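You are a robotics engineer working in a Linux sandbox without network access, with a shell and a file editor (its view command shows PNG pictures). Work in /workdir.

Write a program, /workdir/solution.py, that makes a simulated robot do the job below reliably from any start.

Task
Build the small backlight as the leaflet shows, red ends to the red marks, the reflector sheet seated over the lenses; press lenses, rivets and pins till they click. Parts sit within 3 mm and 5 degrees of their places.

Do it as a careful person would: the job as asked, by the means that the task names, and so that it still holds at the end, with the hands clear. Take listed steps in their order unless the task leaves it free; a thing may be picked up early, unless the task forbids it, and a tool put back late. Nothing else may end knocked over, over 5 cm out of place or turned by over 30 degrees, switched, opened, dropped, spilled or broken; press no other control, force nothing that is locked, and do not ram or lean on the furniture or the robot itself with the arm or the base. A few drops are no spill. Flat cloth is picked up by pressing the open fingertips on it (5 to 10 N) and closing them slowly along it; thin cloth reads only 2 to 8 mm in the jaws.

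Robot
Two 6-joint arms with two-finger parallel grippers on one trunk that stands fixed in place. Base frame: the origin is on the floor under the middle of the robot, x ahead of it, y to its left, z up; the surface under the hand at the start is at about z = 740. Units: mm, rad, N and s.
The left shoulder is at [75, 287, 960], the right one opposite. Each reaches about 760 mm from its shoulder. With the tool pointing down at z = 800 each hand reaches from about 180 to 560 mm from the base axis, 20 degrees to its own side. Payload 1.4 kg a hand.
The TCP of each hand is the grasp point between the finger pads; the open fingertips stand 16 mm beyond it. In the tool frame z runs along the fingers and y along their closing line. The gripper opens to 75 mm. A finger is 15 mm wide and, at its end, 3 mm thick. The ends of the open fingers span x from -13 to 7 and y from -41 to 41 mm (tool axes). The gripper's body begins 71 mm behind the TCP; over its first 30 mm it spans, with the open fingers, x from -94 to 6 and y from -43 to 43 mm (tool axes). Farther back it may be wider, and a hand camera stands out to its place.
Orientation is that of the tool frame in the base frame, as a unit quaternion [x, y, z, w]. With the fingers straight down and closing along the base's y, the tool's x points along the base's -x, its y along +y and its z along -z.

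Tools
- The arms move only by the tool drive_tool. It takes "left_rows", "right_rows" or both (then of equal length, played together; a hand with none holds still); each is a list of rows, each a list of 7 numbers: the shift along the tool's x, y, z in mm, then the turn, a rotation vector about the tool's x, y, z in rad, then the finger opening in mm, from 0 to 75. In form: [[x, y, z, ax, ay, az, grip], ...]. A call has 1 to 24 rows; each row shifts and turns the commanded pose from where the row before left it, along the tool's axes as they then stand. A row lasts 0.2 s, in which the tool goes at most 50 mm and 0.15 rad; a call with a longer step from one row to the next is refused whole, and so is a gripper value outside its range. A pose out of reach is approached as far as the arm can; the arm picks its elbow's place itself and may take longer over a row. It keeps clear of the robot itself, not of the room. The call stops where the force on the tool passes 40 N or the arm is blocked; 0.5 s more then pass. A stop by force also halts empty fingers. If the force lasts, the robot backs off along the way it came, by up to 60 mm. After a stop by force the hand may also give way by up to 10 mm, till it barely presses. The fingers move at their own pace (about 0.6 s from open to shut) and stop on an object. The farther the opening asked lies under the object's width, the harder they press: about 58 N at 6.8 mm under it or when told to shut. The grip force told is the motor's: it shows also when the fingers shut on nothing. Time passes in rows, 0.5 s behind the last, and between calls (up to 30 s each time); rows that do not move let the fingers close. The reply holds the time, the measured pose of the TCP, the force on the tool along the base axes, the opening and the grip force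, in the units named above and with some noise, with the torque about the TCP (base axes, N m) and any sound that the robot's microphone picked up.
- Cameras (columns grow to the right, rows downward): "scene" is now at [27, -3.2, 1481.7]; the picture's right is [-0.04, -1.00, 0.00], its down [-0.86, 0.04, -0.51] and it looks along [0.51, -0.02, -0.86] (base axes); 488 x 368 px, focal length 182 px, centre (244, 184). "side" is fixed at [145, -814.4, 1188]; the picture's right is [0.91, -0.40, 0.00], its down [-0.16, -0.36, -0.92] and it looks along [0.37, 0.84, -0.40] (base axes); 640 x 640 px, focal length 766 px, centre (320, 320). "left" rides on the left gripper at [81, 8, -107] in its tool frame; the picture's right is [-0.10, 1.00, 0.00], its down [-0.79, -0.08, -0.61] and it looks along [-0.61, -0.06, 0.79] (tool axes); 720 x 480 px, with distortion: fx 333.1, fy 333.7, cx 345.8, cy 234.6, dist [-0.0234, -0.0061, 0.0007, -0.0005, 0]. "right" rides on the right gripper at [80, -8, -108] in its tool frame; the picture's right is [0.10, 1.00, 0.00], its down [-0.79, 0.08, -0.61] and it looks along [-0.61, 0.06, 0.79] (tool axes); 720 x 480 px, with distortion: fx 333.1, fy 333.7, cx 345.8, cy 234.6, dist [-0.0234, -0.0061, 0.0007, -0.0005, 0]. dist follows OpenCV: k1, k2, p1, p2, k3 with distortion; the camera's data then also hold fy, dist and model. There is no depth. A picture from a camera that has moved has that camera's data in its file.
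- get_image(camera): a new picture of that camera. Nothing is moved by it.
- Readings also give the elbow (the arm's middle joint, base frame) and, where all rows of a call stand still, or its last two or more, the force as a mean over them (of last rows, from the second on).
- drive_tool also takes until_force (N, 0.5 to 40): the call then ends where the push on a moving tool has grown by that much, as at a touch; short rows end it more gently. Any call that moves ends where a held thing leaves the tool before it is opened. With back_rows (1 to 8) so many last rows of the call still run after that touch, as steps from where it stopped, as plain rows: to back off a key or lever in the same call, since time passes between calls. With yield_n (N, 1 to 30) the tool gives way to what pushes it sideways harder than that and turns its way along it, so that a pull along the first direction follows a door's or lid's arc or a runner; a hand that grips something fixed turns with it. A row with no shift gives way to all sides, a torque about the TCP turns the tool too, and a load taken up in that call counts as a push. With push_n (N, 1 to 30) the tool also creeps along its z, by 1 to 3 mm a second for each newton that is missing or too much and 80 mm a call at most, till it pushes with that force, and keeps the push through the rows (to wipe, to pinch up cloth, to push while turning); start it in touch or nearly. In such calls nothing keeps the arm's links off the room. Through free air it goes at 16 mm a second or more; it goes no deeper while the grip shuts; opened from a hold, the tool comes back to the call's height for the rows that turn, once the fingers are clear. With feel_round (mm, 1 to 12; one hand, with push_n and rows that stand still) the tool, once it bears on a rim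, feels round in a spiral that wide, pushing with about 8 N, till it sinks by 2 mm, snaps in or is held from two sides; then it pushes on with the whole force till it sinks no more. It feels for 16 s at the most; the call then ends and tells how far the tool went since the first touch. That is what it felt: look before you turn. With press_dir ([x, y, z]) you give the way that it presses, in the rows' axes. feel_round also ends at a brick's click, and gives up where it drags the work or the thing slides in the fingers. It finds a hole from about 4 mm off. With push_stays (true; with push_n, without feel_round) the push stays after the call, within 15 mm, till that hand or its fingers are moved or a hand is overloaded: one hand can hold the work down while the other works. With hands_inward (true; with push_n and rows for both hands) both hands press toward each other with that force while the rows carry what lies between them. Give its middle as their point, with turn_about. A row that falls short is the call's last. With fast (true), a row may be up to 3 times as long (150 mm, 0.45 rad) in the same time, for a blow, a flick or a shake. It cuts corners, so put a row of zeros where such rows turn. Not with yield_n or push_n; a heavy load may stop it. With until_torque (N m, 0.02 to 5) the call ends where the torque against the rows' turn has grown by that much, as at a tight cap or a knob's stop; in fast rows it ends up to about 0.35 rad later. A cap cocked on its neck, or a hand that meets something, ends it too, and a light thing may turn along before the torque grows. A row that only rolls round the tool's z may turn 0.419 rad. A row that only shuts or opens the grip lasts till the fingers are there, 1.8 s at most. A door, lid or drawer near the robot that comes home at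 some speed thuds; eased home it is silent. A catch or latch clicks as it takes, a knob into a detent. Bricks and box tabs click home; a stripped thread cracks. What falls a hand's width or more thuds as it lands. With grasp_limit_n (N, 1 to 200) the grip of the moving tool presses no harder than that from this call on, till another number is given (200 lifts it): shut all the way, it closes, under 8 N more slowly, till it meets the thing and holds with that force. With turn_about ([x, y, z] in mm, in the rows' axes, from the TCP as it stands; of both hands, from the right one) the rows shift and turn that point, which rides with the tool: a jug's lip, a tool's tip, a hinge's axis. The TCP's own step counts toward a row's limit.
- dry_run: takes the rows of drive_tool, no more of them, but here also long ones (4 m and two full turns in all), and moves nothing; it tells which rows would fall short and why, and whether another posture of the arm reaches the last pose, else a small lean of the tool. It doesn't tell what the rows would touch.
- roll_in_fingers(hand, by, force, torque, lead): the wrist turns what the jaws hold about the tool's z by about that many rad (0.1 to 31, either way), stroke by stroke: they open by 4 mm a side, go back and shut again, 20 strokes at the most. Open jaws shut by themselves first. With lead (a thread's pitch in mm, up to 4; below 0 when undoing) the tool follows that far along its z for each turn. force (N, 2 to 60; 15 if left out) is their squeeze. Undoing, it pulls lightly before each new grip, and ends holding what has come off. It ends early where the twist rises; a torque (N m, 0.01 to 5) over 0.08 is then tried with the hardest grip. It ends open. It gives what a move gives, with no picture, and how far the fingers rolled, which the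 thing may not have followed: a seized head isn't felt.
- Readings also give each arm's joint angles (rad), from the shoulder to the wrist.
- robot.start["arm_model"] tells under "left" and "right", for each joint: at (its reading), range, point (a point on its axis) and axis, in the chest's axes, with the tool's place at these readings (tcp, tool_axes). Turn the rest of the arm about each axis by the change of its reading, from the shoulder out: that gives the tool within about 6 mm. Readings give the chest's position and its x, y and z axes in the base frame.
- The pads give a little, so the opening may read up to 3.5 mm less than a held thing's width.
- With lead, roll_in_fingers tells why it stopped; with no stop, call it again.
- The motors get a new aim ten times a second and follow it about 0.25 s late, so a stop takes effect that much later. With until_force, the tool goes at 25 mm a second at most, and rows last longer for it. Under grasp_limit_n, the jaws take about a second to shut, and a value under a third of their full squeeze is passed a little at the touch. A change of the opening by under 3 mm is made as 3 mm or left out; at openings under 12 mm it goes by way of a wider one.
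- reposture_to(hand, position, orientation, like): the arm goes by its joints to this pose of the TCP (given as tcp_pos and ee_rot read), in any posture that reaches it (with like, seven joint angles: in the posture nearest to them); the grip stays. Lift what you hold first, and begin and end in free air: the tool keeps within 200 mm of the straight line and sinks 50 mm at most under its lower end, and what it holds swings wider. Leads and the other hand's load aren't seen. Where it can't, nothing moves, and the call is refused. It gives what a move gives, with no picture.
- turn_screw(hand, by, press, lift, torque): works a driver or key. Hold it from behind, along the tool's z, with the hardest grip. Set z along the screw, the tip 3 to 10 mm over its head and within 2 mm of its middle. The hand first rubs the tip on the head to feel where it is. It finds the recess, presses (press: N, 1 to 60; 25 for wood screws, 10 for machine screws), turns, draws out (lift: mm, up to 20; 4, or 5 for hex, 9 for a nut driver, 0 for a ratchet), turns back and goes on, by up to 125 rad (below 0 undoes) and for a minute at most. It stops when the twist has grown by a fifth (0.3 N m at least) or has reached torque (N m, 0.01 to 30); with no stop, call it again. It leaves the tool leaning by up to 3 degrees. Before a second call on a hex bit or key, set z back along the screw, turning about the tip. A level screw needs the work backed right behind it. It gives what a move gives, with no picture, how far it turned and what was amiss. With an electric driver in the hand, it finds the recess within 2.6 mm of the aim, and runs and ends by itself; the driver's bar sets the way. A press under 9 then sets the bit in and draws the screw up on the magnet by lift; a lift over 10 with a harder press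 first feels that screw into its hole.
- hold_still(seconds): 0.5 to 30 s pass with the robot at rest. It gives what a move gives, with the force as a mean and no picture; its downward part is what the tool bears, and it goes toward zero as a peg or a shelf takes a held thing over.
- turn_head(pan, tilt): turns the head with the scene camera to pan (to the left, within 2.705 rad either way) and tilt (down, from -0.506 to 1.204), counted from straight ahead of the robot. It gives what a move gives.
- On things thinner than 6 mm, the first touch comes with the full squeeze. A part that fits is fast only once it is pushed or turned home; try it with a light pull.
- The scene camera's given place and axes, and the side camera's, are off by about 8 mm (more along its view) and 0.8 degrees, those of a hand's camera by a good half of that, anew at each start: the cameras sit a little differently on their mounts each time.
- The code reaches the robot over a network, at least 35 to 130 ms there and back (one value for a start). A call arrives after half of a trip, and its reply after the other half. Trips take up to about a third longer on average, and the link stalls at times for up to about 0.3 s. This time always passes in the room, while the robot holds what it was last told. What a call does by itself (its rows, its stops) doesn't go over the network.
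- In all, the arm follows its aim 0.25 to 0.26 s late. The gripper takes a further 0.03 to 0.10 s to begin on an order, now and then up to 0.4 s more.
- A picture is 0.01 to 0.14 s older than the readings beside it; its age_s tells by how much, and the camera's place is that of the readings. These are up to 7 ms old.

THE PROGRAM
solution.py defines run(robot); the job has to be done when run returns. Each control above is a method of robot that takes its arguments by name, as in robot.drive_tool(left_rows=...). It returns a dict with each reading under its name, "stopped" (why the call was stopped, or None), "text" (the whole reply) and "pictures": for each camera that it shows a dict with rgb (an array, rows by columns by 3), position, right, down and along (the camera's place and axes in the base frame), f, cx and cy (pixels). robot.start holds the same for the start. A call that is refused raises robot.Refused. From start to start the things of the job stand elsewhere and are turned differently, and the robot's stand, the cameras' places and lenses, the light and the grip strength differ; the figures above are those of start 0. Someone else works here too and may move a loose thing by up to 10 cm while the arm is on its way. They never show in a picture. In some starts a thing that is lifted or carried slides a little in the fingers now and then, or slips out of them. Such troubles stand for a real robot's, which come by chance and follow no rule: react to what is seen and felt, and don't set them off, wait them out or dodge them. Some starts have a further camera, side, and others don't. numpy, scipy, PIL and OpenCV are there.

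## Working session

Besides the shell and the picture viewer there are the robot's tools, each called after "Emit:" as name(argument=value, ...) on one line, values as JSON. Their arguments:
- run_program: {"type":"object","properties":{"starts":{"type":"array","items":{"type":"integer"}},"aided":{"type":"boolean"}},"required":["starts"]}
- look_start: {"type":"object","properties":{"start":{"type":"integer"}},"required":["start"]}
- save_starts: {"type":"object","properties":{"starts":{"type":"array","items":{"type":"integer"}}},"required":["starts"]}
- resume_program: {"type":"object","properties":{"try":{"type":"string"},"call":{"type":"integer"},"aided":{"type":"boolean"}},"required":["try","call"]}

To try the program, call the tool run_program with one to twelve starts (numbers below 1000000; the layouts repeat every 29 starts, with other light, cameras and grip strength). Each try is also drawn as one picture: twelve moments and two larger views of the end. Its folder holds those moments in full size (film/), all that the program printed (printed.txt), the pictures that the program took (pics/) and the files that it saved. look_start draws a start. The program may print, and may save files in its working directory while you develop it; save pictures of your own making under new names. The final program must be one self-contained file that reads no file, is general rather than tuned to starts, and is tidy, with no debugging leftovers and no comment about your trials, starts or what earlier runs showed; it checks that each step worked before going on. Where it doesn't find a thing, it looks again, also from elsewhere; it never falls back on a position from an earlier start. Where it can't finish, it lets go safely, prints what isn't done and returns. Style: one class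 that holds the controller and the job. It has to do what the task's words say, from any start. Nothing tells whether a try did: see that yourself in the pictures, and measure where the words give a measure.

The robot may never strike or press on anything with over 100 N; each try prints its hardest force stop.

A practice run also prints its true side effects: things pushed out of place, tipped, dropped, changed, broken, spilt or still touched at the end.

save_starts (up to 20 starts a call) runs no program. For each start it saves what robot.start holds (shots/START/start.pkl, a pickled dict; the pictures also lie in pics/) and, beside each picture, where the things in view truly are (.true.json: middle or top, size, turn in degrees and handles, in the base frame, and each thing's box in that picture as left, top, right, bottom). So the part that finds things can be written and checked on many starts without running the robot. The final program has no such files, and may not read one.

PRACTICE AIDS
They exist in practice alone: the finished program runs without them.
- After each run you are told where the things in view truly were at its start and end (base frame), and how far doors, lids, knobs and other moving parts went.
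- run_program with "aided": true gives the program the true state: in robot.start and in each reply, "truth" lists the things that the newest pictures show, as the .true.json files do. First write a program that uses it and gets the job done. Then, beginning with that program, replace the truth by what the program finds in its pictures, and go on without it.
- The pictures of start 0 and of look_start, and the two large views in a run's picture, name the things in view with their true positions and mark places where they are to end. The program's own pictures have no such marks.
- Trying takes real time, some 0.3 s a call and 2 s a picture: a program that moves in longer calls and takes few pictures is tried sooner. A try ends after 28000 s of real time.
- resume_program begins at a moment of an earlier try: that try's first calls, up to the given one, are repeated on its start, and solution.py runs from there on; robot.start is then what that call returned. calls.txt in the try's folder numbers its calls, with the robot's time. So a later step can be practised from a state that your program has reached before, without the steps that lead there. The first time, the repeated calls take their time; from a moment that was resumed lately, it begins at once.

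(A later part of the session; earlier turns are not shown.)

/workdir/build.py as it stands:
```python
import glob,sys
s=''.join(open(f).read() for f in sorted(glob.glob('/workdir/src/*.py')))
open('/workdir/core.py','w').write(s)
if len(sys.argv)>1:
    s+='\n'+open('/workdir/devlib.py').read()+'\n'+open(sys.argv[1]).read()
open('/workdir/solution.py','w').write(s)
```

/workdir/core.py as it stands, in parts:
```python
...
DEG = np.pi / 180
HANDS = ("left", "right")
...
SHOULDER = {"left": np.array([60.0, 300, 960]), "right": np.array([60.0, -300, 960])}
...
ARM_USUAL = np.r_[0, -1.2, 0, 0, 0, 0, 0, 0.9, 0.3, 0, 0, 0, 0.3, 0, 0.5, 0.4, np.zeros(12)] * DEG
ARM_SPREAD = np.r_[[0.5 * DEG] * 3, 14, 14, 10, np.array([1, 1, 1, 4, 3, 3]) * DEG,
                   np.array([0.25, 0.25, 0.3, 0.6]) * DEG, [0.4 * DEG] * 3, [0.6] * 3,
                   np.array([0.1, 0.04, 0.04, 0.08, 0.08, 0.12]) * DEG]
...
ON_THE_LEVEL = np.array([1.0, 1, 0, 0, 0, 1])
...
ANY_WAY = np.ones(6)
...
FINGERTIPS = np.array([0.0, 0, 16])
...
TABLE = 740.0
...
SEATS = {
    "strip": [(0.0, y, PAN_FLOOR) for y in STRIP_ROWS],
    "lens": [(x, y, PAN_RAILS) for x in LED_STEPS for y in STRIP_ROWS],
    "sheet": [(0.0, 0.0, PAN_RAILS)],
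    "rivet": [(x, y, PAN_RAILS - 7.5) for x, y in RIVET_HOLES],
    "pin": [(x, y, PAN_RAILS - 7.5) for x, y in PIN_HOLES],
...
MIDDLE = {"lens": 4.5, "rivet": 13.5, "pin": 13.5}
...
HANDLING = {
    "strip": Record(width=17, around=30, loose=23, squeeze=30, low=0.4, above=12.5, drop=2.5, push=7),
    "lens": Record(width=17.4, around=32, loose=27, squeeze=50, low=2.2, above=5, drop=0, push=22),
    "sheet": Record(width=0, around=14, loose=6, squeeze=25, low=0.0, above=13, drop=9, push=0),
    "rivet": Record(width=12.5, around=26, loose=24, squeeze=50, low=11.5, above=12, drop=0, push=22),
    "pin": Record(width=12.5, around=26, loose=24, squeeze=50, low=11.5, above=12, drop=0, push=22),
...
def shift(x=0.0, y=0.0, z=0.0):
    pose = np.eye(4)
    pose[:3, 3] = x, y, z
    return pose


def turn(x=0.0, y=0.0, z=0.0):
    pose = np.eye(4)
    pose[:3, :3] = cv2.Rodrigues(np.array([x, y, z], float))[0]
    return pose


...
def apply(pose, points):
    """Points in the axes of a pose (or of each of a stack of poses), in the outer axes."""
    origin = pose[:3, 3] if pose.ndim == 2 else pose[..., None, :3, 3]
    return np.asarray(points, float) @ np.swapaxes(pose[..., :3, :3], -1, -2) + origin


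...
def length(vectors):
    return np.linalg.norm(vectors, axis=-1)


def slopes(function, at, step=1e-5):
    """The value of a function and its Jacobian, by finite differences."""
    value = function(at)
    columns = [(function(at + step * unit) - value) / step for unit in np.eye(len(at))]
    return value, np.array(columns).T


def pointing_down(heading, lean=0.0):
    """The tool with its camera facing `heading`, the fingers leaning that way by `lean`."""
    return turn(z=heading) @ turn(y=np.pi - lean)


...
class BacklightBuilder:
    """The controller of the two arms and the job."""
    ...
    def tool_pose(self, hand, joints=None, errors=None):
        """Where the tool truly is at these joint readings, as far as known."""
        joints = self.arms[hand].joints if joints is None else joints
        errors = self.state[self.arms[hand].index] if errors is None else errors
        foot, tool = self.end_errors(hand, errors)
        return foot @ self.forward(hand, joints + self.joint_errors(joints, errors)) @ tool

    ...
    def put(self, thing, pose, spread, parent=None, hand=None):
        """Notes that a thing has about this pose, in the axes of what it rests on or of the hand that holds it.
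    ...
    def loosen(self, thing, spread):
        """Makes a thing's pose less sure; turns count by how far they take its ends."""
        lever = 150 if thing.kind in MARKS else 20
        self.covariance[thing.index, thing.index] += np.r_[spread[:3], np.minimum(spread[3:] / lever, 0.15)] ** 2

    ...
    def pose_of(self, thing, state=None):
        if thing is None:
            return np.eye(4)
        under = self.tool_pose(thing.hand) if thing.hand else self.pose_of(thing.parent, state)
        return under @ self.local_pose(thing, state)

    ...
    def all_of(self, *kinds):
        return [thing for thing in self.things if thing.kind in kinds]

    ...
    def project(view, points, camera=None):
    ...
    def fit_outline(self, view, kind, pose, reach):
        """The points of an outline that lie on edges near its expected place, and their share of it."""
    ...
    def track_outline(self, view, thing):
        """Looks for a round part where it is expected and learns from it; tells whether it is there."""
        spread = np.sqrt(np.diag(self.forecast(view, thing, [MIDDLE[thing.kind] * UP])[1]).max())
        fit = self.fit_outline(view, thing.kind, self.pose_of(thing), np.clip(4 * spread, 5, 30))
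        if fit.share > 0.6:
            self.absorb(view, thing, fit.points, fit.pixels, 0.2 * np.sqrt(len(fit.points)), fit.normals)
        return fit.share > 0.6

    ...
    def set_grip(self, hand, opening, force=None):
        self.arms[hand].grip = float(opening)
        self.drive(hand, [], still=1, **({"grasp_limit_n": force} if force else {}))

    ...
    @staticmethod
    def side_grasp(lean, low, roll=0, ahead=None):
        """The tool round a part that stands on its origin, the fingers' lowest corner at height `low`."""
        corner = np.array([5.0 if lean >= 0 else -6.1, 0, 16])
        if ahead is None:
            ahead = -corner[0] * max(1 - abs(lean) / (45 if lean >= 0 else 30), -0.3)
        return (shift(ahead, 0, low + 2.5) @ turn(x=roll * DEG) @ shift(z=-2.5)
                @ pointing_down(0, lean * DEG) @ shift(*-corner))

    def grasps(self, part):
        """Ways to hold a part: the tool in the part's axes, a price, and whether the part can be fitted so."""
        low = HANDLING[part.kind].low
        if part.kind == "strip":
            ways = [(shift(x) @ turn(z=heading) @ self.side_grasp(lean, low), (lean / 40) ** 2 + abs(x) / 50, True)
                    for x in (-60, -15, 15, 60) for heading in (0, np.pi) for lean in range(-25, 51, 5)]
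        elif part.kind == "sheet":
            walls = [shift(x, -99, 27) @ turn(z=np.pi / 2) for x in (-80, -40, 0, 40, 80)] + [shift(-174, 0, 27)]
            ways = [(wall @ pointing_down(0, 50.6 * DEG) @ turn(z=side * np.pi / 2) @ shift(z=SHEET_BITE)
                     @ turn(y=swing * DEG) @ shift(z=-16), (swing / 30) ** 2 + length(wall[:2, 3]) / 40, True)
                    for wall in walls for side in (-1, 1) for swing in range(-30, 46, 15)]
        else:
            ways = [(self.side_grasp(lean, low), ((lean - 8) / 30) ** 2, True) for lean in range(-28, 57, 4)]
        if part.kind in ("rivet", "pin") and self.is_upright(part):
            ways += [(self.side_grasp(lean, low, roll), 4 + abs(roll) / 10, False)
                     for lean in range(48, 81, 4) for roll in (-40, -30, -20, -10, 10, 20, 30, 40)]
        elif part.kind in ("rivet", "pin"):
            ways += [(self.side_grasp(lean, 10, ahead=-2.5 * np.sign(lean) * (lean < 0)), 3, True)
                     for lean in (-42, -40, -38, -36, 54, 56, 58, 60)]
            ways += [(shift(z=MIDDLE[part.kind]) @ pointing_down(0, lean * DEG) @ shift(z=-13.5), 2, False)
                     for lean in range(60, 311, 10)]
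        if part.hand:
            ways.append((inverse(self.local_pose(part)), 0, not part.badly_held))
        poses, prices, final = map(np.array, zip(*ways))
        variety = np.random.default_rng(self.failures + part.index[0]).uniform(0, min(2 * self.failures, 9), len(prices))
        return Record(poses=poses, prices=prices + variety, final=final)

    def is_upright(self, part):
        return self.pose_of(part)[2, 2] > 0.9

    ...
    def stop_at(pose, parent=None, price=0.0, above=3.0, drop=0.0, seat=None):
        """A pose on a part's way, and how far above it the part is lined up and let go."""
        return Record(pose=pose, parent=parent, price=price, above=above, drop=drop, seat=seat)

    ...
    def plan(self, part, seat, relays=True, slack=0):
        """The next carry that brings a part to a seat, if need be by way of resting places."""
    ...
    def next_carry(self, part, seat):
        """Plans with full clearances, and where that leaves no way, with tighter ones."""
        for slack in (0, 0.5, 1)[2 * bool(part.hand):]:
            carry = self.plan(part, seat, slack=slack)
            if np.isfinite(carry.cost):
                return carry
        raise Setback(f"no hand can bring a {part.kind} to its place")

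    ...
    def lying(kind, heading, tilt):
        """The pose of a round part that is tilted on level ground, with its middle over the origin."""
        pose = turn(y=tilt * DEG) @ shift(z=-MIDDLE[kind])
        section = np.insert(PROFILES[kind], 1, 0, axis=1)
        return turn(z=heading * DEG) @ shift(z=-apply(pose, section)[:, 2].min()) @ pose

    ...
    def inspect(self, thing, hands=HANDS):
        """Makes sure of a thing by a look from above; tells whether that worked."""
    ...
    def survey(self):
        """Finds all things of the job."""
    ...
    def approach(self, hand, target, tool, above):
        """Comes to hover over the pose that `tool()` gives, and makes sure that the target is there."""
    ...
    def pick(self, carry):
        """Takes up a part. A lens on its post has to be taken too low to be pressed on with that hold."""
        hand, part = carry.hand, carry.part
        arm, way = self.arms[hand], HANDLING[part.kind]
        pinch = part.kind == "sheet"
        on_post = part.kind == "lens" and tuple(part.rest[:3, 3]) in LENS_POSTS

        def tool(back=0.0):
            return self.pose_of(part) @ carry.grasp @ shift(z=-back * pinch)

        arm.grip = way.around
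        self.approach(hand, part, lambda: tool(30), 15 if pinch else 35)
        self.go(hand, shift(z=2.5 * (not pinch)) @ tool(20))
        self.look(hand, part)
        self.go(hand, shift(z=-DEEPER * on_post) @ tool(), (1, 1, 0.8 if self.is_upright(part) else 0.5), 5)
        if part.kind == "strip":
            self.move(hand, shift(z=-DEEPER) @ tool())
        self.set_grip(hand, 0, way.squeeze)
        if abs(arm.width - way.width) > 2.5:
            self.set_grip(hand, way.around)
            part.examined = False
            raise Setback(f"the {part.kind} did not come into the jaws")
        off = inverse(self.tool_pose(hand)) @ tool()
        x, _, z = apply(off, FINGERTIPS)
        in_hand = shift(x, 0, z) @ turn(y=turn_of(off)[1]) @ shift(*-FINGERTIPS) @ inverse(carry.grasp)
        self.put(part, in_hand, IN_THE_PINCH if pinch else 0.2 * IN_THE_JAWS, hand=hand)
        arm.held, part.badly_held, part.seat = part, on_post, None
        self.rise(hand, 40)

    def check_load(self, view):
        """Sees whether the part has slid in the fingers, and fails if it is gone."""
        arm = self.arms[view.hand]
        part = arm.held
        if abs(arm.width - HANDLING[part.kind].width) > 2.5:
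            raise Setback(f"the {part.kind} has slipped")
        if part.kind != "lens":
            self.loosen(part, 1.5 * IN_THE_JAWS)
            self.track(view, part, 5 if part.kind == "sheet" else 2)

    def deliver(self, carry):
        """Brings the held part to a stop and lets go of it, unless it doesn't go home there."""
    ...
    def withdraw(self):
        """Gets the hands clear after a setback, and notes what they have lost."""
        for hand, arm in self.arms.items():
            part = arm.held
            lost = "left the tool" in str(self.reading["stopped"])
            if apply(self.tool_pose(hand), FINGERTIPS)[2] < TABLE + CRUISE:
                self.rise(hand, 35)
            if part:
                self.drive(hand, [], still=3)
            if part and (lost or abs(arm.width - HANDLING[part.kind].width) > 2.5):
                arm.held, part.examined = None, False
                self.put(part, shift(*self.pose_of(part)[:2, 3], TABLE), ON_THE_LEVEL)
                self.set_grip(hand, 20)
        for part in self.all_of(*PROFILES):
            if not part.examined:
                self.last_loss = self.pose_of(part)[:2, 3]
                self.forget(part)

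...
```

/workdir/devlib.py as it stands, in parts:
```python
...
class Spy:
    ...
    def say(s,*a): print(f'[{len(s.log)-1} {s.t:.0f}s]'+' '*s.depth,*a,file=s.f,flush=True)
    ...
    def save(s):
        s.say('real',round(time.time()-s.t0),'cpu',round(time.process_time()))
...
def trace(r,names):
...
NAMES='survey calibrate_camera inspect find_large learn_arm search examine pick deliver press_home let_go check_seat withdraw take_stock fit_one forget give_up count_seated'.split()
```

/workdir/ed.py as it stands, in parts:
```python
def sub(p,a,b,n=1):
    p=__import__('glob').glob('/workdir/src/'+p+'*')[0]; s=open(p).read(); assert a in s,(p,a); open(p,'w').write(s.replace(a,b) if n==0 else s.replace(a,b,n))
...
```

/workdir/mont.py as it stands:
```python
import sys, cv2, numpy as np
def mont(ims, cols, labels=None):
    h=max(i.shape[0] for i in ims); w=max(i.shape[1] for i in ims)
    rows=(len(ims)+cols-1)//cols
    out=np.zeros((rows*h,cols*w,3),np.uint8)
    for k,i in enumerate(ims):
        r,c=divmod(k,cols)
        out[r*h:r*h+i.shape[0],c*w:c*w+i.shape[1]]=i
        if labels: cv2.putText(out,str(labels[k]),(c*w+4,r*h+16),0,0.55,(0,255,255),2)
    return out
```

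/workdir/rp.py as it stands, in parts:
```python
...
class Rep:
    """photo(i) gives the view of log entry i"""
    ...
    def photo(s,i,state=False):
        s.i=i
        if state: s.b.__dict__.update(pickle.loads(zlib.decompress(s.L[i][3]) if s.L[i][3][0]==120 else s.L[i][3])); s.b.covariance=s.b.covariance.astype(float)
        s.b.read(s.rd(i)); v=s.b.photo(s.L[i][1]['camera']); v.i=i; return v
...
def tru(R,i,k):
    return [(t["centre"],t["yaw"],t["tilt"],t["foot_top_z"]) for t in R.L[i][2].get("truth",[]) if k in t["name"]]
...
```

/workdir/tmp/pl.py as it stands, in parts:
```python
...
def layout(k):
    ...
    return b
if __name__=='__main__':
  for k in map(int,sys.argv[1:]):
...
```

```bash
cd /workdir && cat rp.py sh.py held.py | head -120; cat src/30_vision*
```

```text
"""offline replay helpers"""
import zlib, pickle, numpy as np, cv2, importlib, subprocess, sys, glob
subprocess.run('cat /workdir/src/*.py > /workdir/core.py',shell=True)
from core import *
from mont import mont
exec(open('/workdir/devlib.py').read())
np.set_printoptions(precision=2,suppress=True,linewidth=200)
def save(name,im): cv2.imwrite('/workdir/tmp/'+name+'.png',np.clip(im,0,255).astype('u1')[...,::-1] if im.ndim==3 else np.clip(im,0,255).astype('u1'))
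def dec(o):
    o=dict(o); o['pictures']={c:{**p,'rgb':cv2.imdecode(p['rgb'],1) if p['rgb'].ndim<3 else p['rgb']} for c,p in o.get('pictures',{}).items()}; return o
class Rep:
    """photo(i) gives the view of log entry i"""
    def __init__(s,run):
        s.L=load_log(glob.glob(f'/workdir/runs/{run}')[0].split('/')[-1]); s.start=s.L[0][2]; s.b=BacklightBuilder(s)
        s.pics=[i for i,e in enumerate(s.L) if e[0]=='get_image' and e[1]['camera'] in HANDS]
    def get_image(s,camera): return dec(s.L[s.i][2])
    def rd(s,i):
        while 'left_tcp_pos' not in s.L[i][2]: i-=1
        return s.L[i][2]
    def photo(s,i,state=False):
        s.i=i
        if state: s.b.__dict__.update(pickle.loads(zlib.decompress(s.L[i][3]) if s.L[i][3][0]==120 else s.L[i][3])); s.b.covariance=s.b.covariance.astype(float)
        s.b.read(s.rd(i)); v=s.b.photo(s.L[i][1]['camera']); v.i=i; return v
def truth_of(R):
    T={}
    for e in R.L:
        for t in e[2].get('truth') or []:
            k=(*t['centre'],t['yaw'])
            if k not in T.setdefault(t['name'].split()[-1],[]): T[t['name'].split()[-1]].append(k)
    return T
def tru(R,i,k):
    return [(t["centre"],t["yaw"],t["tilt"],t["foot_top_z"]) for t in R.L[i][2].get("truth",[]) if k in t["name"]]
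def seed(R,spread=15):
    b=R.b; T=truth_of(R); o=Record()
    x,y,z,a=T['pan'][0]; o.pan=b.add_thing('pan',shift(x,y,TABLE)@turn(z=a*DEG),spread*ON_THE_LEVEL)
    x,y,z,a=T['sheet'][0]; o.sheet=b.add_thing('sheet',shift(x,y,TABLE)@turn(z=a*DEG),spread*ON_THE_LEVEL)
    x,y,z,a=max(T['strip'],key=lambda t:t[1]); o.board=b.add_thing('board',shift(x,y,TABLE)@turn(z=a*DEG)@shift(y=-82),spread*ON_THE_LEVEL)
    o.strips=[b.add_thing('strip',shift(*p),ON_THE_LEVEL,o.board) for p in STRIP_RESTS]
    return o,T
def commands(R):
    b=R.b; c={}; out=[]; b.read(R.start)
    for h in HANDS: c[h]=b.forward(h,b.arms[h].joints)
    q0={h:b.arms[h].joints for h in HANDS}
    for i,e in enumerate(R.L):
        if e[0]!='drive_tool': continue
        b.read(e[2])
        for h in HANDS:
            if h+'_rows' not in e[1]: continue
            c0=b.backward(h,c[h])
            for r in e[1][h+'_rows']: c[h]=c[h]@shift(*r[:3])@turn(*r[3:6])
            q=b.arms[h].joints; out.append(Record(i=i,h=h,q=q,q0=q0[h],c=b.backward(h,c[h]),c0=c0,n=len(e[1][h+'_rows']),rd=e[2])); q0[h]=q
            if e[2]['stopped']: c[h]=b.forward(h,q)
    return out
def spy_absorb(b):
    rec=[]
    def absorb(view,thing,points,pixels,*a):
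        l=BacklightBuilder.absorb(b,view,thing,points,pixels,*a); rec.append((thing,np.array(points),np.array(pixels),l)); return l
    b.absorb=absorb; return rec
def overlay(b,v,rec):
    im=v.rgb.astype('u1').copy()
    for t in b.things:
        if t.kind in MARKS:
            P=b.pose_of(t)
            for p in b.project(v,apply(P,MARKS[t.kind][:,:3])): cv2.circle(im,tuple((p*16).astype(int)),16,(255,0,0),-1,cv2.LINE_AA,4)
    for t,pts,px,l in rec:
        for p,e in zip(px,l): cv2.circle(im,tuple(p.round().astype(int)),9,(0,255,255)); cv2.putText(im,f'{e:.1f}',tuple(p.astype(int)+9),0,.4,(0,255,255))
    return im
"""python3 sh.py run i j k ... [-c x0,y0,x1,y1] : montage of logged pictures with model overlay (state before the picture)"""
import sys; from rp import *
a=sys.argv[1:]; crop=None; raw='-r' in a
if raw: a.remove('-r')
if '-c' in a: k=a.index('-c'); crop=list(map(int,a[k+1].split(','))); del a[k:k+2]
R=Rep(a[0]); ims=[]
for i in map(int,a[1:]):
    if R.L[i][1]['camera'] not in HANDS:
        ims.append(cv2.resize(list(dec(R.L[i][2])['pictures'].values())[0]['rgb'],(720,480),interpolation=cv2.INTER_CUBIC)); continue
    v=R.photo(i,True); b=R.b; im=v.rgb.astype('u1'); x0,y0,x1,y1=crop or (0,0,720,480); s=min(720/(x1-x0),480/(y1-y0))
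    im=cv2.resize(im[y0:y1,x0:x1],None,fx=s,fy=s,interpolation=cv2.INTER_CUBIC)
    for t in b.things*(not raw):
        P=b.pose_of(t)
        if apply(inverse(v.camera),P[:3,3])[2]<20: continue
        pts=MARKS[t.kind][:,:3] if t.kind in MARKS else b.outline(v,t.kind,P)[0][::3]
        for p in b.project(v,apply(P,pts)): cv2.circle(im,tuple((((p-[x0,y0]+.5)*s-.5)*16).astype(int)),20 if t.kind in MARKS else 10,(255,0,0) if t.kind!='strip' else (0,0,255),-1,cv2.LINE_AA,4)
    cv2.putText(im,str(i),(5,20),0,.7,(255,255,0),2); ims.append(im)
while len(ims)%2 and len(ims)>1: ims.append(ims[0]*0)
save('m',np.vstack([np.hstack(ims[k:k+2]) for k in range(0,len(ims),2)]))
"""held.py run kind [from to]: crops of all pictures in which a part of that kind is held"""
import sys; from rp import *
R=Rep(sys.argv[1]); ims=[]; lo,hi=map(int,sys.argv[3:5]) if len(sys.argv)>3 else (0,9999)
for i in R.pics:
    if not lo<=i<=hi: continue
    v=R.photo(i,True); b=R.b; t=b.arms[v.hand].held
    if not t or t.kind!=sys.argv[2]: continue
    c=b.project(v,[0,0,13],b.arms[v.hand].mount).astype(int); s=3; H=32
    im=cv2.resize(v.rgb[c[1]-H:c[1]+H,c[0]-H:c[0]+H].astype('u1'),None,fx=s,fy=s,interpolation=cv2.INTER_CUBIC); P=b.pose_of(t)
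    for p in b.project(v,apply(P,b.outline(v,t.kind,P)[0][::3])): cv2.circle(im,tuple((((p-c+H+.5)*s-.5)*16).astype(int)),10,(255,0,0),-1,cv2.LINE_AA,4)
    cv2.putText(im,str(i),(2,14),0,.5,(255,255,0),2); ims.append(im)
save('m',mont(ims[:48],8))
    # ---------------------------------------------------------------- vision

    def photo(self, hand):
        view = optics_of(self.robot.get_image(camera=hand)["pictures"][hand])
        view.hand, view.joints, view.opening = hand, self.arms[hand].joints, self.arms[hand].width
        view.free = self.free_pixels(view)
        self.turn_to(view)
        return view

    @staticmethod
    def project(view, points, camera=None):
        local = apply(inverse(view.camera if camera is None else camera), points)
        flat = local[..., :2] / np.maximum(local[..., 2:], 1e-3)
        x, y = flat[..., 0], flat[..., 1]
        square = np.minimum(x * x + y * y, 2.5)
        k1, k2, p1, p2, k3 = view.distortion
        radial = 1 + square * (k1 + square * (k2 + square * k3))
        near = square < 2.5
        bent = np.stack([x * radial + near * (2 * p1 * x * y + p2 * (square + 2 * x * x)),
                         y * radial + near * (2 * p2 * x * y + p1 * (square + 2 * y * y))], -1)
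        return np.clip(bent * view.focal + view.centre, -5000, 5000)

    @staticmethod
    def point_at(view, pixels, height):
        """Where the rays of these pixels meet a level plane."""
        flat = ((np.asarray(pixels, float) - view.centre) / view.focal).reshape(-1, 1, 2)
        flat = cv2.undistortPoints(flat, np.eye(3), view.distortion)[:, 0]
        rays = np.c_[flat, np.ones(len(flat))] @ view.camera[:3, :3].T
        origin = view.camera[:3, 3]
        return origin + rays * ((height - origin[2]) / np.minimum(rays[:, 2], -1e-3))[:, None]

    @staticmethod
    def sample(image, pixels):
        pixels = np.asarray(pixels, np.float32)
        grid = pixels if pixels.ndim == 3 else pixels[None]
        values = cv2.remap(image, grid[..., 0], grid[..., 1], cv2.INTER_LINEAR)
        return values if pixels.ndim == 3 else values[0]

    def free_pixels(self, view):
        """1 where the picture isn't covered by the gripper, else 0."""
        mount = self.arms[view.hand].mount
        hulls = [(hull + [0, view.opening / 2, 0]) * [1, side, 1] for hull in FINGER_HULLS for side in (1, -1)]
        hulls.append(np.array(list(itertools.product((6, -60), (-50, 0, 50), (-57, -100)))))
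        free = np.ones(view.rgb.shape[:2], np.uint8)
        for hull in hulls:
            cv2.fillConvexPoly(free, cv2.convexHull(self.project(view, hull, mount).round().astype(np.int32)), 0)
        return cv2.erode(free, np.ones((3, 3))).astype(np.float32)

    def steps_across(self, image, pixels, normals, reach):
        """Offsets along each normal, and how fast the image's value grows there."""
        offsets = np.arange(-reach - 2, reach + 2.1, 0.5)
        line = pixels[:, None] + offsets[:, None] * normals[:, None]
        along = normals[:, None, ::-1] * [0.7, -0.7]
        profile = sum(self.sample(image, line + side * along) for side in (-1, 0, 1)) / 3
        return offsets[3:-3], 2 * ndimage.gaussian_filter1d(profile, 1.6, axis=1, order=1)[:, 3:-3]

    @staticmethod
    def nearest_peaks(offsets, values):
        """For each row, the offset and height of its strongest peak, near ones preferred."""
        before, here, after = values[:, :-2], values[:, 1:-1], values[:, 2:]
        merit = here * np.exp(-0.5 * (offsets[1:-1] / offsets[-1]) ** 2) * (here > before) * (here >= after)
        at = np.arange(len(values)), merit.argmax(1)
        bend = np.minimum(before[at] - 2 * here[at] + after[at], -1e-6)
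        fine = np.clip(0.25 * (before[at] - after[at]) / bend, -0.25, 0.25)
        return offsets[1:-1][at[1]] + fine, np.where(merit[at] > 0, here[at], 0)

    def finger_outline(self, view, mount):
        points, ahead = [], []
        for side in (1, -1):
            corners = (FINGER + [0, view.opening / 2, 0]) * [1, side, 1]
            for a, b, start, end, count in FINGER_EDGES[:5 if view.opening > 40 else 3]:
                edge = corners[b] - corners[a]
                points.append(corners[a] + np.linspace(start, end, count)[:, None] * edge)
                ahead.append(points[-1] + 0.01 * side * edge)
        pixels = self.project(view, np.vstack(points), mount)
        along = self.project(view, np.vstack(ahead), mount) - pixels
        return pixels, along[:, ::-1] * [1, -1] / length(along)[:, None]

    def calibrate_mount(self, views):
        """Finds how the camera sits on the hand from the fingers' outline; tells whether it fits."""
        arm = self.arms[views[0].hand]
        shades = [np.log(view.rgb[..., 1] + 10) for view in views]
        gradients = [np.dstack([ndimage.gaussian_filter(shade, 3, order=order) for order in ((0, 1), (1, 0))])
                     for shade in shades]

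        def mount(values):
            return arm.mount @ shift(*values[:3]) @ turn(*values[3:6])

        grid = np.array(list(itertools.product(np.arange(-20, 20.1, 1), repeat=2)))
        trials = []
        for depth in np.arange(-24, 24.1, 2):
            merit = 0
            for view, gradient in zip(views, gradients):
                at = np.array([0, 0, depth, 0, 0, 0])
                normals = self.finger_outline(view, mount(at))[1]
                pixels, jacobian = slopes(lambda v: self.finger_outline(view, mount(v))[0].ravel(), at)
                moved = (pixels + grid @ jacobian[:, :2].T).reshape(len(grid), -1, 2)
                merit = merit + np.tanh(12 * (self.sample(gradient, moved) * normals).sum(-1)).sum(1)
            trials.append((merit.max(), *grid[merit.argmax()], depth))
        values = np.r_[max(trials)[1:], 0, 0, 0, 0]
        prior = 0.3 / np.array([10, 10, 10, 0.4 * DEG, 0.4 * DEG, 0.4 * DEG, 0.3])
        for reach in (5, 4, 3, 2, 2, 2):
            rows, gaps = [], []
            for view in views:
                pixels, normals = self.finger_outline(view, mount(values))
                found, strength = self.nearest_peaks(*self.steps_across(view.rgb[..., 1], pixels, normals, reach))
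                jacobian = slopes(lambda v: (self.finger_outline(view, mount(v))[0] * normals).sum(1) + v[6], values)[1]
                rows.append(jacobian[strength > 5])
                gaps.append(found[strength > 5] - values[6])
            rows, gaps = np.vstack(rows), np.concatenate(gaps)
            weighted = rows.T / (1 + (gaps / (0.08 * reach ** 2)) ** 2)
            values = values + np.linalg.solve(weighted @ rows + np.diag(prior ** 2),
                                              weighted @ gaps - prior ** 2 * values)
        if np.sum(np.abs(gaps) < 0.6) < 25 * len(views):
            return False
        arm.mount = mount(values)
        for view in views:
            view.free = self.free_pixels(view)
        return True

    def find_discs(self, view, pose, mark, reach):
        """Pixels of the discs that look like this mark within `reach` of its place."""
        x, y, z, radius, look = mark
        middle = apply(pose, [x, y, z])
        sight = view.camera[:3, 3] - middle
        grain = length(sight) / view.focal[0]
        facing = sight @ pose[:3, 2] / length(sight)
        if facing < 0.3 or radius * facing < 1.1 * grain:
            return []
        step = radius / 6
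        rim = radius + {DARK: max(1.4, 0.35 * radius), BRIGHT: 1.2, YELLOW: 2.0}[look]
        half = int(np.ceil(rim / step))
        span = np.arange(-half - int(reach / step) - 2, half + int(reach / step) + 3) * step
        plane = np.stack(np.broadcast_arrays(x + span[None], y + span[:, None], z), -1)
        pixels = self.project(view, apply(pose, plane))
        colour = self.sample(view.rgb, pixels)
        shade = colour.mean(2)
        patch = {DARK: -shade, BRIGHT: shade, YELLOW: colour[..., :2].mean(2) - colour[..., 2]}[look]
        distance = np.hypot(*np.mgrid[-half:half + 1, -half:half + 1]) * step
        window = (distance <= rim).astype(np.float32) / np.sum(distance <= rim)
        disc = 0.5 - 0.5 * np.tanh((distance - radius) / (1.1 * grain))
        disc = (disc - np.sum(disc * window)).astype(np.float32)
        power = np.sum(disc * disc * window)

        def mean(image, kernel=window):
            return cv2.matchTemplate(image, kernel.astype(np.float32), cv2.TM_CCORR)

        contrast = mean(patch, disc * window) / power
        match = contrast * np.sqrt(power / np.maximum(mean(patch * patch) - mean(patch) ** 2, 1))
        good = ((match > 0.72) & (contrast > 0.16 * mean(shade)) & (match == ndimage.maximum_filter(match, 5))
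                & (mean(self.sample(view.free, pixels)) > 0.98))
        found = []
        for row, column in sorted(np.argwhere(good[1:-1, 1:-1]) + 1, key=lambda at: -match[tuple(at)])[:6]:
            lines = match[row, column - 1:column + 2], match[row - 1:row + 2, column]
            fine = [0.5 * (a - c) / min(a - 2 * b + c, -1e-9) for a, b, c in lines]
            found.append(self.project(view, apply(pose, plane[row + half, column + half] + np.r_[fine, 0] * step)))
        return found

    def match_marks(self, view, pose, marks, expected, covariance):
        """The marks that are seen, as {number: pixel}, given where they are expected and how surely."""
        spread = np.sqrt(np.diag(covariance).reshape(-1, 2).max(1))
        grain = length(apply(pose, marks[:, :3]) - view.camera[:3, 3]) / view.focal[0]
        size = np.array(view.free.shape[::-1])
        inside = np.all(np.abs(expected.reshape(-1, 2) - size / 2) < size / 2 + np.minimum(spread, 40)[:, None], 1)
        candidates = [self.find_discs(view, pose, mark, np.clip(4 * s * g, 2.5, 60)) if seen else []
                      for mark, s, g, seen in zip(marks, spread, grain, inside)]
        noise = np.repeat(0.5 + 0.03 * np.minimum(spread, 60), 2)
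        return self.associate(expected, covariance + np.diag(noise ** 2), candidates)

    def track_marks(self, view, thing, least):
        """Looks for a large thing's marks and learns from them; tells whether enough were there."""
        marks = self.open_marks(thing)
        if len(marks) < least:
            return False
        seen = self.match_marks(view, self.pose_of(thing), marks, *self.forecast(view, thing, marks[:, :3]))
        if len(seen) < least:
            return False
        marks = marks[list(seen)]
        self.absorb(view, thing, marks[:, :3], list(seen.values()), np.where(marks[:, 4] == DARK, 0.25, 0.5))
        return True

    def open_marks(self, thing):
        marks = MARKS[thing.kind]
        if thing.kind == "strip" and thing.seat is not None:
            marks = marks[marks[:, 4] == YELLOW]
        for part in self.all_of(*PROFILES):
            if part.parent is thing:
                marks = marks[length(marks[:, :2] - part.rest[:2, 3]) > 8]
        return marks
```

```bash
cd /workdir && cat > tmp/a1.py <<'E'
import sys; sys.path.insert(0,'/workdir')
from rp import *
R=Rep('015_start36')
for i in (474,476):
    v=R.photo(i,True); b=R.b
    part=[t for t in b.all_of('rivet') if not t.seat][0]
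    arm=b.arms['right']
    print(i,'joints',np.degrees(v.joints),'true',tru(R,i,'rivet'),'cam',v.camera[:3,3])
    P=b.pose_of(part); T0=b.tool_pose('right')
    print(' prior part',P[:3,3],'tips',apply(T0,FINGERTIPS))
    fit=b.fit_outline(v,'rivet',P,20)
    def res(x): return ((b.project(v,apply(shift(*x[:3])@P,fit.points))-fit.pixels)*fit.normals).sum(1)
    r,J=slopes(res,np.zeros(3)); x=-np.linalg.lstsq(J,r,rcond=None)[0]
    print(' free shift',x,'res',np.std(res(x)),fit.share)
    s0=b.state.copy()
    b.track_outline(v,part)
    T1=b.tool_pose('right'); print(' post part',b.pose_of(part)[:3,3],'tips',apply(T1,FINGERTIPS))
    d=(b.state-s0)[arm.index]; print(' d/spread',d/ARM_SPREAD)
    print(' state/spread',(b.state[arm.index]-ARM_USUAL)/ARM_SPREAD)
    print(' sd/spread',np.sqrt(np.diag(b.covariance))[arm.index]/ARM_SPREAD)
E
python3 tmp/a1.py
```

```text
474 joints [ 14.16  70.7  -47.18 -83.9  -13.5  -41.6 ] true [([464.0, 217.0, 753.0], -104.0, 0, [744.0, 761.0]), ([762.0, -116.0, 749.0], 11.0, 0, [740.0, 758.0]), ([581.0, 358.0, 753.0], -121.0, 0, [744.0, 761.0]), ([582.0, 218.0, 753.0], 117.0, 0, [744.0, 761.0])] cam [ 671.28 -219.28  849.77]
 prior part [ 762.42 -113.95  740.  ] tips [ 763.55 -109.9   833.68]
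 free shift [ 5.31  2.13 -2.59] res 0.3148343860879043 0.9871794871794872
 post part [ 762.56 -114.01  740.  ] tips [ 762.24 -108.06  832.52]
 d/spread [ 0.02 -0.01  0.   -0.02 -0.    0.    0.01  0.05 -0.03  0.    0.01  0.01  0.01 -0.05  0.11 -0.03 -0.05 -0.02 -0.02 -0.18  0.04 -0.09  1.41  0.77  0.71  0.95 -0.36  0.46]
 state/spread [-0.34 -0.14  0.07  0.89  0.1  -0.28  0.23  0.02 -0.24  0.7   0.01 -0.74 -0.36  0.48  0.73  0.71 -0.42  0.23 -0.29  1.37  0.35 -0.55  1.41  0.77  0.71  0.95 -0.36  0.46]
 sd/spread [0.22 0.32 0.9  0.1  0.12 0.12 0.47 0.31 0.21 0.04 0.04 0.12 0.45 0.7  0.45 0.53 0.19 0.2  0.89 0.52 0.54 0.76 0.52 0.85 0.91 0.88 0.97 0.98]
476 joints [ 13.95  78.95 -46.66 -92.66 -13.91 -42.11] true [([464.0, 217.0, 753.0], -104.0, 0, [744.0, 761.0]), ([762.0, -116.0, 749.0], 11.0, 0, [740.0, 758.0]), ([581.0, 358.0, 753.0], -121.0, 0, [744.0, 761.0]), ([582.0, 218.0, 753.0], 117.0, 0, [744.0, 761.0])] cam [ 672.71 -221.55  775.7 ]
 prior part [ 762.56 -114.01  740.  ] tips [ 764.18 -111.54  759.42]
 free shift [ 5.8   2.86 -1.62] res 0.3652681676113035 0.8888888888888888
 post part [ 762.68 -114.06  740.  ] tips [ 763.28 -108.77  759.77]
 d/spread [ 0.02 -0.04  0.01 -0.02 -0.    0.02  0.01  0.1  -0.04 -0.01  0.   -0.   -0.12 -0.01 -0.05 -0.08 -0.01  0.04  0.02 -0.12 -0.05 -0.05  2.02 -0.37 -0.11  0.02 -0.43  0.13]
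 state/spread [-0.33 -0.18  0.08  0.87  0.1  -0.26  0.25  0.12 -0.28  0.7   0.01 -0.74 -0.47  0.47  0.68  0.63 -0.43  0.26 -0.26  1.25  0.3  -0.6   2.2  -0.27 -0.02  0.14 -0.47  0.19]
 sd/spread [0.22 0.32 0.9  0.1  0.12 0.12 0.47 0.3  0.21 0.04 0.04 0.12 0.44 0.7  0.45 0.53 0.19 0.2  0.89 0.52 0.53 0.76 0.49 0.79 0.91 0.92 0.98 0.99]
```

```bash
cd /workdir && grep -h " + pin" runs/01[345]*/dev.txt | awk '{$1="";$2="";print}' | tr -s ' ' | head -40; ls runs; cat ed.py
```

```text
 + pin#23[ 378.1 -347. 740. ]y0t0
 + pin#24[ 275.1 -195. 740. ]y0t0
 + pin#25[ 479.2 -397.5 740. ]y0t0
 + pin#26[ 545.9 -381.3 740. ]y0t0
 + pin#23[ 441.3 -257.9 740. ]y0t0
 + pin#26[ 643.1 -104.3 740. ]y0t0
 + pin#28[286.9 117.6 740. ]y0t0
 + pin#29[588.1 205.6 740. ]y0t0
 + pin#23[ 333.1 -422.1 740. ]y0t0
 + pin#25[638.9 89. 740. ]y0t0
 + pin#27[ 637.6 -201.3 740. ]y0t0
 + pin#28[632.9 -3.3 740. ]y0t0
 + pin#23[ 362.4 -197.6 740. ]y0t0
 + pin#24[ 381.8 -169.3 747. ]y-90t90
 + pin#25[ 583. -213.1 740. ]y0t0
 + pin#27[386.6 235.2 740. ]y0t0
 + pin#22[ 362.3 -197.6 740. ]y0t0
 + pin#23[ 382.5 -170. 747. ]y-90t90
 + pin#25[ 583.4 -213.9 740. ]y0t0
 + pin#28[386.6 235.2 740. ]y0t0
 + pin#22[ 333.7 -421.6 740. ]y0t0
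 + pin#27[ 637.7 -201.5 740. ]y0t0
 + pin#28[633.2 -4. 740. ]y0t0
 + pin#29[639. 88.5 740. ]y0t0
003_start0
004_start0
004_start29
005_start0
006_start0
006_start11
006_start2
006_start7
007_start0
008_start0
009_start0
010_start0
011_start15
011_start16
011_start2
011_start3
011_start7
012_start0
012_start1
013_start0
013_start5
014_start16
014_start7
015_start36
015_start45
def sub(p,a,b,n=1):
    p=__import__('glob').glob('/workdir/src/'+p+'*')[0]; s=open(p).read(); assert a in s,(p,a); open(p,'w').write(s.replace(a,b) if n==0 else s.replace(a,b,n))
def cut(p,a,b,new):
    p=__import__('glob').glob('/workdir/src/'+p+'*')[0]; s=open(p).read(); i=s.index(a); j=s.index(b,i) if b else len(s); open(p,'w').write(s[:i]+new+s[j:])
```

```bash
cd /workdir && cat src/50_find*
```

```text
    # ----------------------------------------------- finding the large things

    def top_view(self, view, image, height):
        """An image of a view drawn on the map, as if all in it lay at this height."""
        return self.sample(image, self.project(view, np.dstack([MAP_CELLS, np.full(MAP_SHAPE, height)])))

    @staticmethod
    def materials(view):
        """For each material, an image that is 1 where the picture has its colour."""
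        red, green, blue = np.moveaxis(np.log(cv2.GaussianBlur(view.rgb, (0, 0), 0.7) + 10), -1, 0)
        table = (green - red > 0.1) & (green - blue > 0.08)
        light = green - (np.median(green[table]) if table.mean() > 0.01 else 4.8)
        plain = (np.abs(red - blue - 0.06) < 0.25) & ~table
        found = {"table": table, "white": plain & (light > 0.45), "grey": plain & (light <= 0.45),
                 "black": plain & (light < -0.25), "pale": plain & (light > 0.1),
                 "wood": (red - green > 0.05) & (green - blue > 0.22),
                 "red": np.clip(5 * (red - green - np.abs(green - blue) - 0.12), 0, 1)}
        return {name: mask.astype(np.float32) for name, mask in found.items()}

    def cover(self, view, things, margin):
        """1 where the picture shows one of these things or is within `margin` pixels of one."""
        covered = np.zeros(view.rgb.shape[:2], np.float32)
        for thing in things:
            points = apply(self.pose_of(thing), self.body(thing.kind))
            points = points[apply(inverse(view.camera), points)[:, 2] > 20]
            if len(points):
                cv2.fillConvexPoly(covered, cv2.convexHull(self.project(view, points).round().astype(np.int32)), 1)
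        return ndimage.maximum_filter(covered, 2 * margin + 1)

    def overview(self):
        """The head's picture of the table, with both arms out of the way."""
        self.make_room_for(None)
        view = optics_of(self.robot.get_image(camera="scene")["pictures"]["scene"])
        view.camera = self.head_error @ view.camera
        green = ndimage.binary_opening(self.top_view(view, self.materials(view)["table"], TABLE) > 0.5, iterations=8)
        if not green.any():
            raise Setback("the table is not in sight")
        hull = cv2.convexHull(np.argwhere(green)[:, ::-1].astype(np.int32))
        self.table = cv2.fillConvexPoly(np.zeros(MAP_SHAPE, np.uint8), hull, 1) > 0
        return view

    def map_fixtures(self, view):
        """Whatever else hides the table, as the leaflet does, is taken to stand tall; the next tables hold low things."""
        explained = self.materials(view)["table"] + self.cover(view, self.things, 4)
        hidden = ndimage.binary_opening(self.table & (self.top_view(view, explained, TABLE) < 0.5), np.ones((25, 25)))
        rise = ndimage.maximum_filter1d(np.minimum(4 * MAP_CELL * np.cumsum(hidden, 0), 500), 21, 1)
        neighbours = ~ndimage.maximum_filter(self.table, 41) & self.table.any(1, keepdims=True)
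        self.fixtures = np.maximum(TABLE_AND_STAND, TABLE + np.maximum(rise, 80 * neighbours)).astype(np.float32)

    def locate(self, view, kind):
        """Rough poses that a large thing may have in the overview, the likeliest first; its red end is at -x."""
        material, height, gaps = LOOKS[kind]
        materials = self.materials(view)
        fill, red = (self.top_view(view, materials[name], TABLE + height) for name in (material, "red"))
        fill = ndimage.uniform_filter(ndimage.grey_closing(np.maximum(fill, red), gaps), 3)[::2, ::2]
        offsets = np.moveaxis(np.mgrid[-58:59, -58:59], 0, -1) * 2 * MAP_CELL
        headings, merits = np.arange(0, 180, 2) * DEG, []
        for heading in headings:
            outside = (np.abs(offsets @ turn(z=heading)[:2, :2]) - HALF_SIZE[kind]).max(-1)
            inner, ring = outside < 0, (outside >= 0) & (outside < 16)
            merits.append(cv2.filter2D(fill, -1, inner / inner.sum() - ring / ring.sum()) * self.table[::2, ::2])
        merits, poses = np.array(merits), []
        while merits.max() > 0.35 and len(poses) < 3:
            k, row, column = np.unravel_index(merits.argmax(), merits.shape)
            pose = shift(*MAP_CELLS[2 * row, 2 * column], TABLE) @ turn(z=headings[k])
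            local = (MAP_CELLS - pose[:2, 3]) @ pose[:2, :2]
            near = np.all(np.abs(local) < np.add(HALF_SIZE[kind], 8), -1)
            poses.append(pose @ turn(z=np.pi * (np.sum(red * near * local[..., 0]) > 0)))
            merits[:, near[::2, ::2]] = 0
        return poses

    # ------------------------------------------------ finding the round parts

    @staticmethod
    def lying(kind, heading, tilt):
        """The pose of a round part that is tilted on level ground, with its middle over the origin."""
        pose = turn(y=tilt * DEG) @ shift(z=-MIDDLE[kind])
        section = np.insert(PROFILES[kind], 1, 0, axis=1)
        return turn(z=heading * DEG) @ shift(z=-apply(pose, section)[:, 2].min()) @ pose

    def postures(self, kind):
        """The ways in which a round part can rest, the upright one first."""
        return [self.lying(kind, heading, tilt) for tilt in TILTS[kind] for heading in range(0, 360, 15 if tilt % 180 else 360)]

    def blobs(self, view, allowed):
        """The small spots that stand out from their ground: pixel, and whether it is black."""
        materials = self.materials(view)
        layers = np.dstack([view.free * allowed, materials["black"], materials["pale"]])
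        allowed, black, pale = np.moveaxis(cv2.blur(self.top_view(view, layers, TABLE + 12), (4, 4)), -1, 0)
        colour = self.top_view(view, view.rgb, TABLE + 12).astype(np.uint8)
        contrast = np.log(colour + np.float32(10)) - np.log(cv2.medianBlur(colour, 23) + np.float32(10))
        contrast = cv2.GaussianBlur(contrast[..., 1:].mean(2), (0, 0), 2)
        down, mixed, across = (ndimage.gaussian_filter(contrast, 1.5, order=(2 - k, k)) for k in range(3))
        round_one = down * across - mixed ** 2 > 0.12 * (down + across) ** 2
        merit = np.abs(contrast) * round_one * (allowed > 0.9) * (np.maximum(black * (contrast < 0), pale) > 0.5)
        cells = np.argwhere((merit > 0.13) & (merit == ndimage.maximum_filter(merit, 9)) & self.table)
        return [(self.project(view, np.r_[MAP_CELLS[row, column], TABLE + 12]), black[row, column] > 0.5)
                for row, column in cells]

    def ground_map(self):
        """The heights of the level surfaces that a round part can rest on."""
        return np.minimum(self.height_map(without=self.all_of(*PROFILES)) - self.fixtures, BOARD_TOP) + TABLE

    def foot_under(self, view, pixel, ground):
        """The point of the ground on which a round part stands whose middle shows at this pixel."""
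        levels = np.arange(TABLE + BOARD_TOP, TABLE - 0.5, -1)
        points = self.point_at(view, np.tile(pixel, (len(levels), 1)), levels + 11)
        first = np.argmax(self.on_map(ground, points) >= levels - 0.5)
        return np.r_[points[first, :2], levels[first]]

    def best_posture(self, views, kinds, pixel, ground):
        """Which part in which posture looks most like what shows at a pixel of the first view."""
        offers, foot = [], self.foot_under(views[0], pixel, ground)
        scale = views[0].focal[0] / length(foot - views[0].camera[:3, 3])
        for kind in kinds:
            sunk = [shift(z=-9)] * int(kind != "lens" and foot[2] > TABLE)
            for number, posture in enumerate(self.postures(kind) + sunk):
                height = apply(posture, MIDDLE[kind] * UP)[2]
                pose = shift(*self.point_at(views[0], pixel, foot[2] + height)[0] - height * UP) @ posture
                aside, merit = self.search_outline(views[0], kind, pose, 8 * scale)
                pose = shift(*self.point_at(views[0], pixel + aside, foot[2] + height)[0] - height * UP) @ posture
                merits = [merit] + [self.search_outline(view, kind, pose, 3 * scale)[1] for view in views[1:]]
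                offers.append(Record(kind=kind, pose=pose, middle=apply(pose, MIDDLE[kind] * UP),
                                     merit=np.mean(merits) + 0.06 * (number == 0)))
        return max(offers, key=lambda offer: offer.merit)
```

```bash
cd /workdir && cp -r src src_015 && cat > tmp/e1.py <<'E'
import sys; sys.path.insert(0,'/workdir')
from ed import *
sub('45','''    def side_grasp(lean, low, roll=0, ahead=None):''','''    def side_grasp(lean, low, ahead=None):''')
sub('45','''        return (shift(ahead, 0, low + 2.5) @ turn(x=roll * DEG) @ shift(z=-2.5)
                @ pointing_down(0, lean * DEG) @ shift(*-corner))
''','''        return shift(ahead, 0, low) @ pointing_down(0, lean * DEG) @ shift(*-corner)

    @staticmethod
    def centred_grasp(height, lean, roll=0):
        """The tool with the pads' ends well round the point at this height on a part's axis."""
        return shift(z=height) @ turn(x=roll * DEG) @ pointing_down(0, lean * DEG) @ shift(-0.5, 0, -12.3)
''')
sub('45','''            ways += [(self.side_grasp(lean, low, roll), 4 + abs(roll) / 10, False)
                     for lean in range(48, 81, 4) for roll in (-40, -30, -20, -10, 10, 20, 30, 40)]''','''            ways += [(self.centred_grasp(MIDDLE[part.kind], lean, roll), 3 + abs(roll) / 10, False)
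                     for lean in range(50, 63, 2) for roll in (-35, -30, -25, -15, 15, 25, 30, 35)]''')
sub('45','''            ways += [(shift(z=MIDDLE[part.kind]) @ pointing_down(0, lean * DEG) @ shift(z=-13.5), 2, False)
                     for lean in range(60, 311, 10)]''','''            ways += [(self.centred_grasp(MIDDLE[part.kind], lean), 2, False) for lean in range(40, 331, 10)]''')
E
python3 tmp/e1.py && cat > tmp/pl2.py <<'E'
import sys; sys.path.insert(0,'/workdir'); sys.path.insert(0,'/workdir/tmp')
from pl import *
def desc(b,c):
    T=b.pose_of(c.part)@c.grasp
    return f'{c.hand[0]}{c.cost:.0f}/L{np.degrees(np.arccos(-T[2,2])):.0f}/r{np.degrees(np.arcsin(T[2,1])):.0f}/p{np.degrees(np.arccos(-c.grasp[2,2])):.0f}'+('' if c.stop.seat else f'>{c.end[:2,3].round()}t{np.degrees(np.arccos(np.clip(c.end[2,2],-1,1))):.0f} ')
def chain(b,part,seat):
    s=''
    for _ in range(5):
        for slack in (0,.5,1):
            c=b.plan(part,seat,slack=slack)
            if np.isfinite(c.cost): break
        else: return s+'NONE'
        s+=f'[{slack}]'*(slack>0)+desc(b,c); b.put(part,c.end,ANY_WAY,c.stop.parent)
        if c.stop.seat: break
    return s
if __name__=='__main__':
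    b=layout(7); part=max(b.all_of('rivet'),key=lambda t:t.rest[0,3])
    for r in (690,700,705,710,715,720,725,730,735,740,745):
        b.put(part,shift(60+r*.967,-300+r*.255,TABLE),ANY_WAY); print(r,chain(b,part,SEATS['rivet'][0]),flush=True)
    for r in (600,670,700,725):
      for h in range(0,181,30):
        b.put(part,shift(60+r*.967,-300+r*.255,TABLE)@b.lying('rivet',h+15,90),ANY_WAY); print(r,h,chain(b,part,SEATS['rivet'][0]),flush=True)
E
time python3 tmp/pl2.py
```

```text
690 r15/L52/r0/p52>[385. 209.]t0 l0/L12/r0/p12
700 r17/L56/r0/p56>[429.  27.]t0 l0/L12/r0/p12
705 r18/L56/r0/p56>[429.  27.]t0 l0/L12/r0/p12
710 r19/L58/r-30/p58>[385. 209.]t0 l0/L12/r0/p12
715 r19/L58/r-30/p58>[385. 209.]t0 l0/L12/r0/p12
720 r20/L58/r-30/p58>[385. 209.]t0 l0/L12/r0/p12
725 r22/L59/r-30/p59>[429.  27.]t0 l0/L12/r0/p12
730 r25/L61/r-30/p61>[429.  27.]t0 l0/L12/r0/p12
735 [0.5]r25/L63/r-35/p63>[429.  27.]t0 l0/L12/r0/p12
740 NONE
745 NONE
600 0 NONE
600 30 NONE
600 60 NONE
600 90 NONE
600 120 NONE
600 150 NONE
600 180 NONE
670 0 r37/L50/r0/p140>[ 321. -189.]t90 r20/L30/r0/p60>[429.  27.]t0 l0/L12/r0/p12
670 30 r40/L50/r0/p140>[ 321. -189.]t90 r20/L30/r0/p60>[429.  27.]t0 l0/L12/r0/p12
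670 60 NONE
670 90 NONE
670 120 NONE
670 150 [0.5]r24/L49/r10/p42>[379. -23.]t0 l0/L12/r0/p12
670 180 r19/L52/r0/p38>[ 25. -75.]t0 l2/L44/r0/p44
700 0 NONE
700 30 NONE
700 60 NONE
700 90 NONE
700 120 NONE
700 150 NONE
700 180 NONE
725 0 NONE
725 30 NONE
725 60 NONE
725 90 NONE
725 120 NONE
725 150 NONE
725 180 NONE
real	1m26.885s
user	1m26.959s
sys	0m0.074s
```

```bash
cd /workdir && cat > tmp/e2.py <<'E'
import sys; sys.path.insert(0,'/workdir')
from ed import *
sub('45','''for lean in range(40, 331, 10)]''','''for lean in range(40, 331, 10)]
            ways += [(self.centred_grasp(9, 0, roll), 8, False) for roll in (-90, 90) if part.kind == "rivet"]''')
sub('60','''        arm.grip = way.around
        self.approach(''','''        arm.grip = way.around
        self.loosen(part, 1.5 * ON_THE_LEVEL * (part.parent is None))
        self.approach(''')
sub('60','''        if abs(arm.width - way.width) > 2.5:
            self.set_grip(hand, way.around)''','''        if not -2.5 < arm.width - way.width < (2.5 if carry.stop.seat else 6):
            self.set_grip(hand, way.around)''')
sub('60','''        if abs(arm.width - HANDLING[part.kind].width) > 2.5:
            raise''','''        if arm.width < HANDLING[part.kind].width - 2.5:
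            raise''')
sub('60','''(lost or abs(arm.width - HANDLING[part.kind].width) > 2.5)''','''(lost or arm.width < HANDLING[part.kind].width - 2.5)''')
E
python3 tmp/e2.py && cat > tmp/t_far.py <<'E'

def run(robot):
    r=Spy(robot); trace(r,NAMES)
    try:
        b=BacklightBuilder(r); b.survey()
        far=lambda t:min(length((b.pose_of(t)[:3,3]-SHOULDER[h])[:2]) for h in HANDS)+200*(not b.is_upright(t))
        part=max(b.all_of('rivet'),key=far); seat=SEATS['rivet'][0]
        for k in range(3*b.is_upright(part)):
            c=b.next_carry(part,seat); P=b.pose_of(part); b.pick(c)
            c.stop=b.stop_at(P); c.end=P; b.deliver(c)
            b.inspect(b.all_of('board')[0],['right'])
        for _ in range(4):
            if not part.hand: b.pick(b.next_carry(part,seat))
            b.deliver(b.next_carry(part,seat))
            if part.seat: break
    except KeyboardInterrupt: print('dev stop')
    except Exception: r.say(traceback.format_exc()); print(traceback.format_exc())
    r.save()
E
python3 build.py tmp/t_far.py
```

```text
(no output)
```

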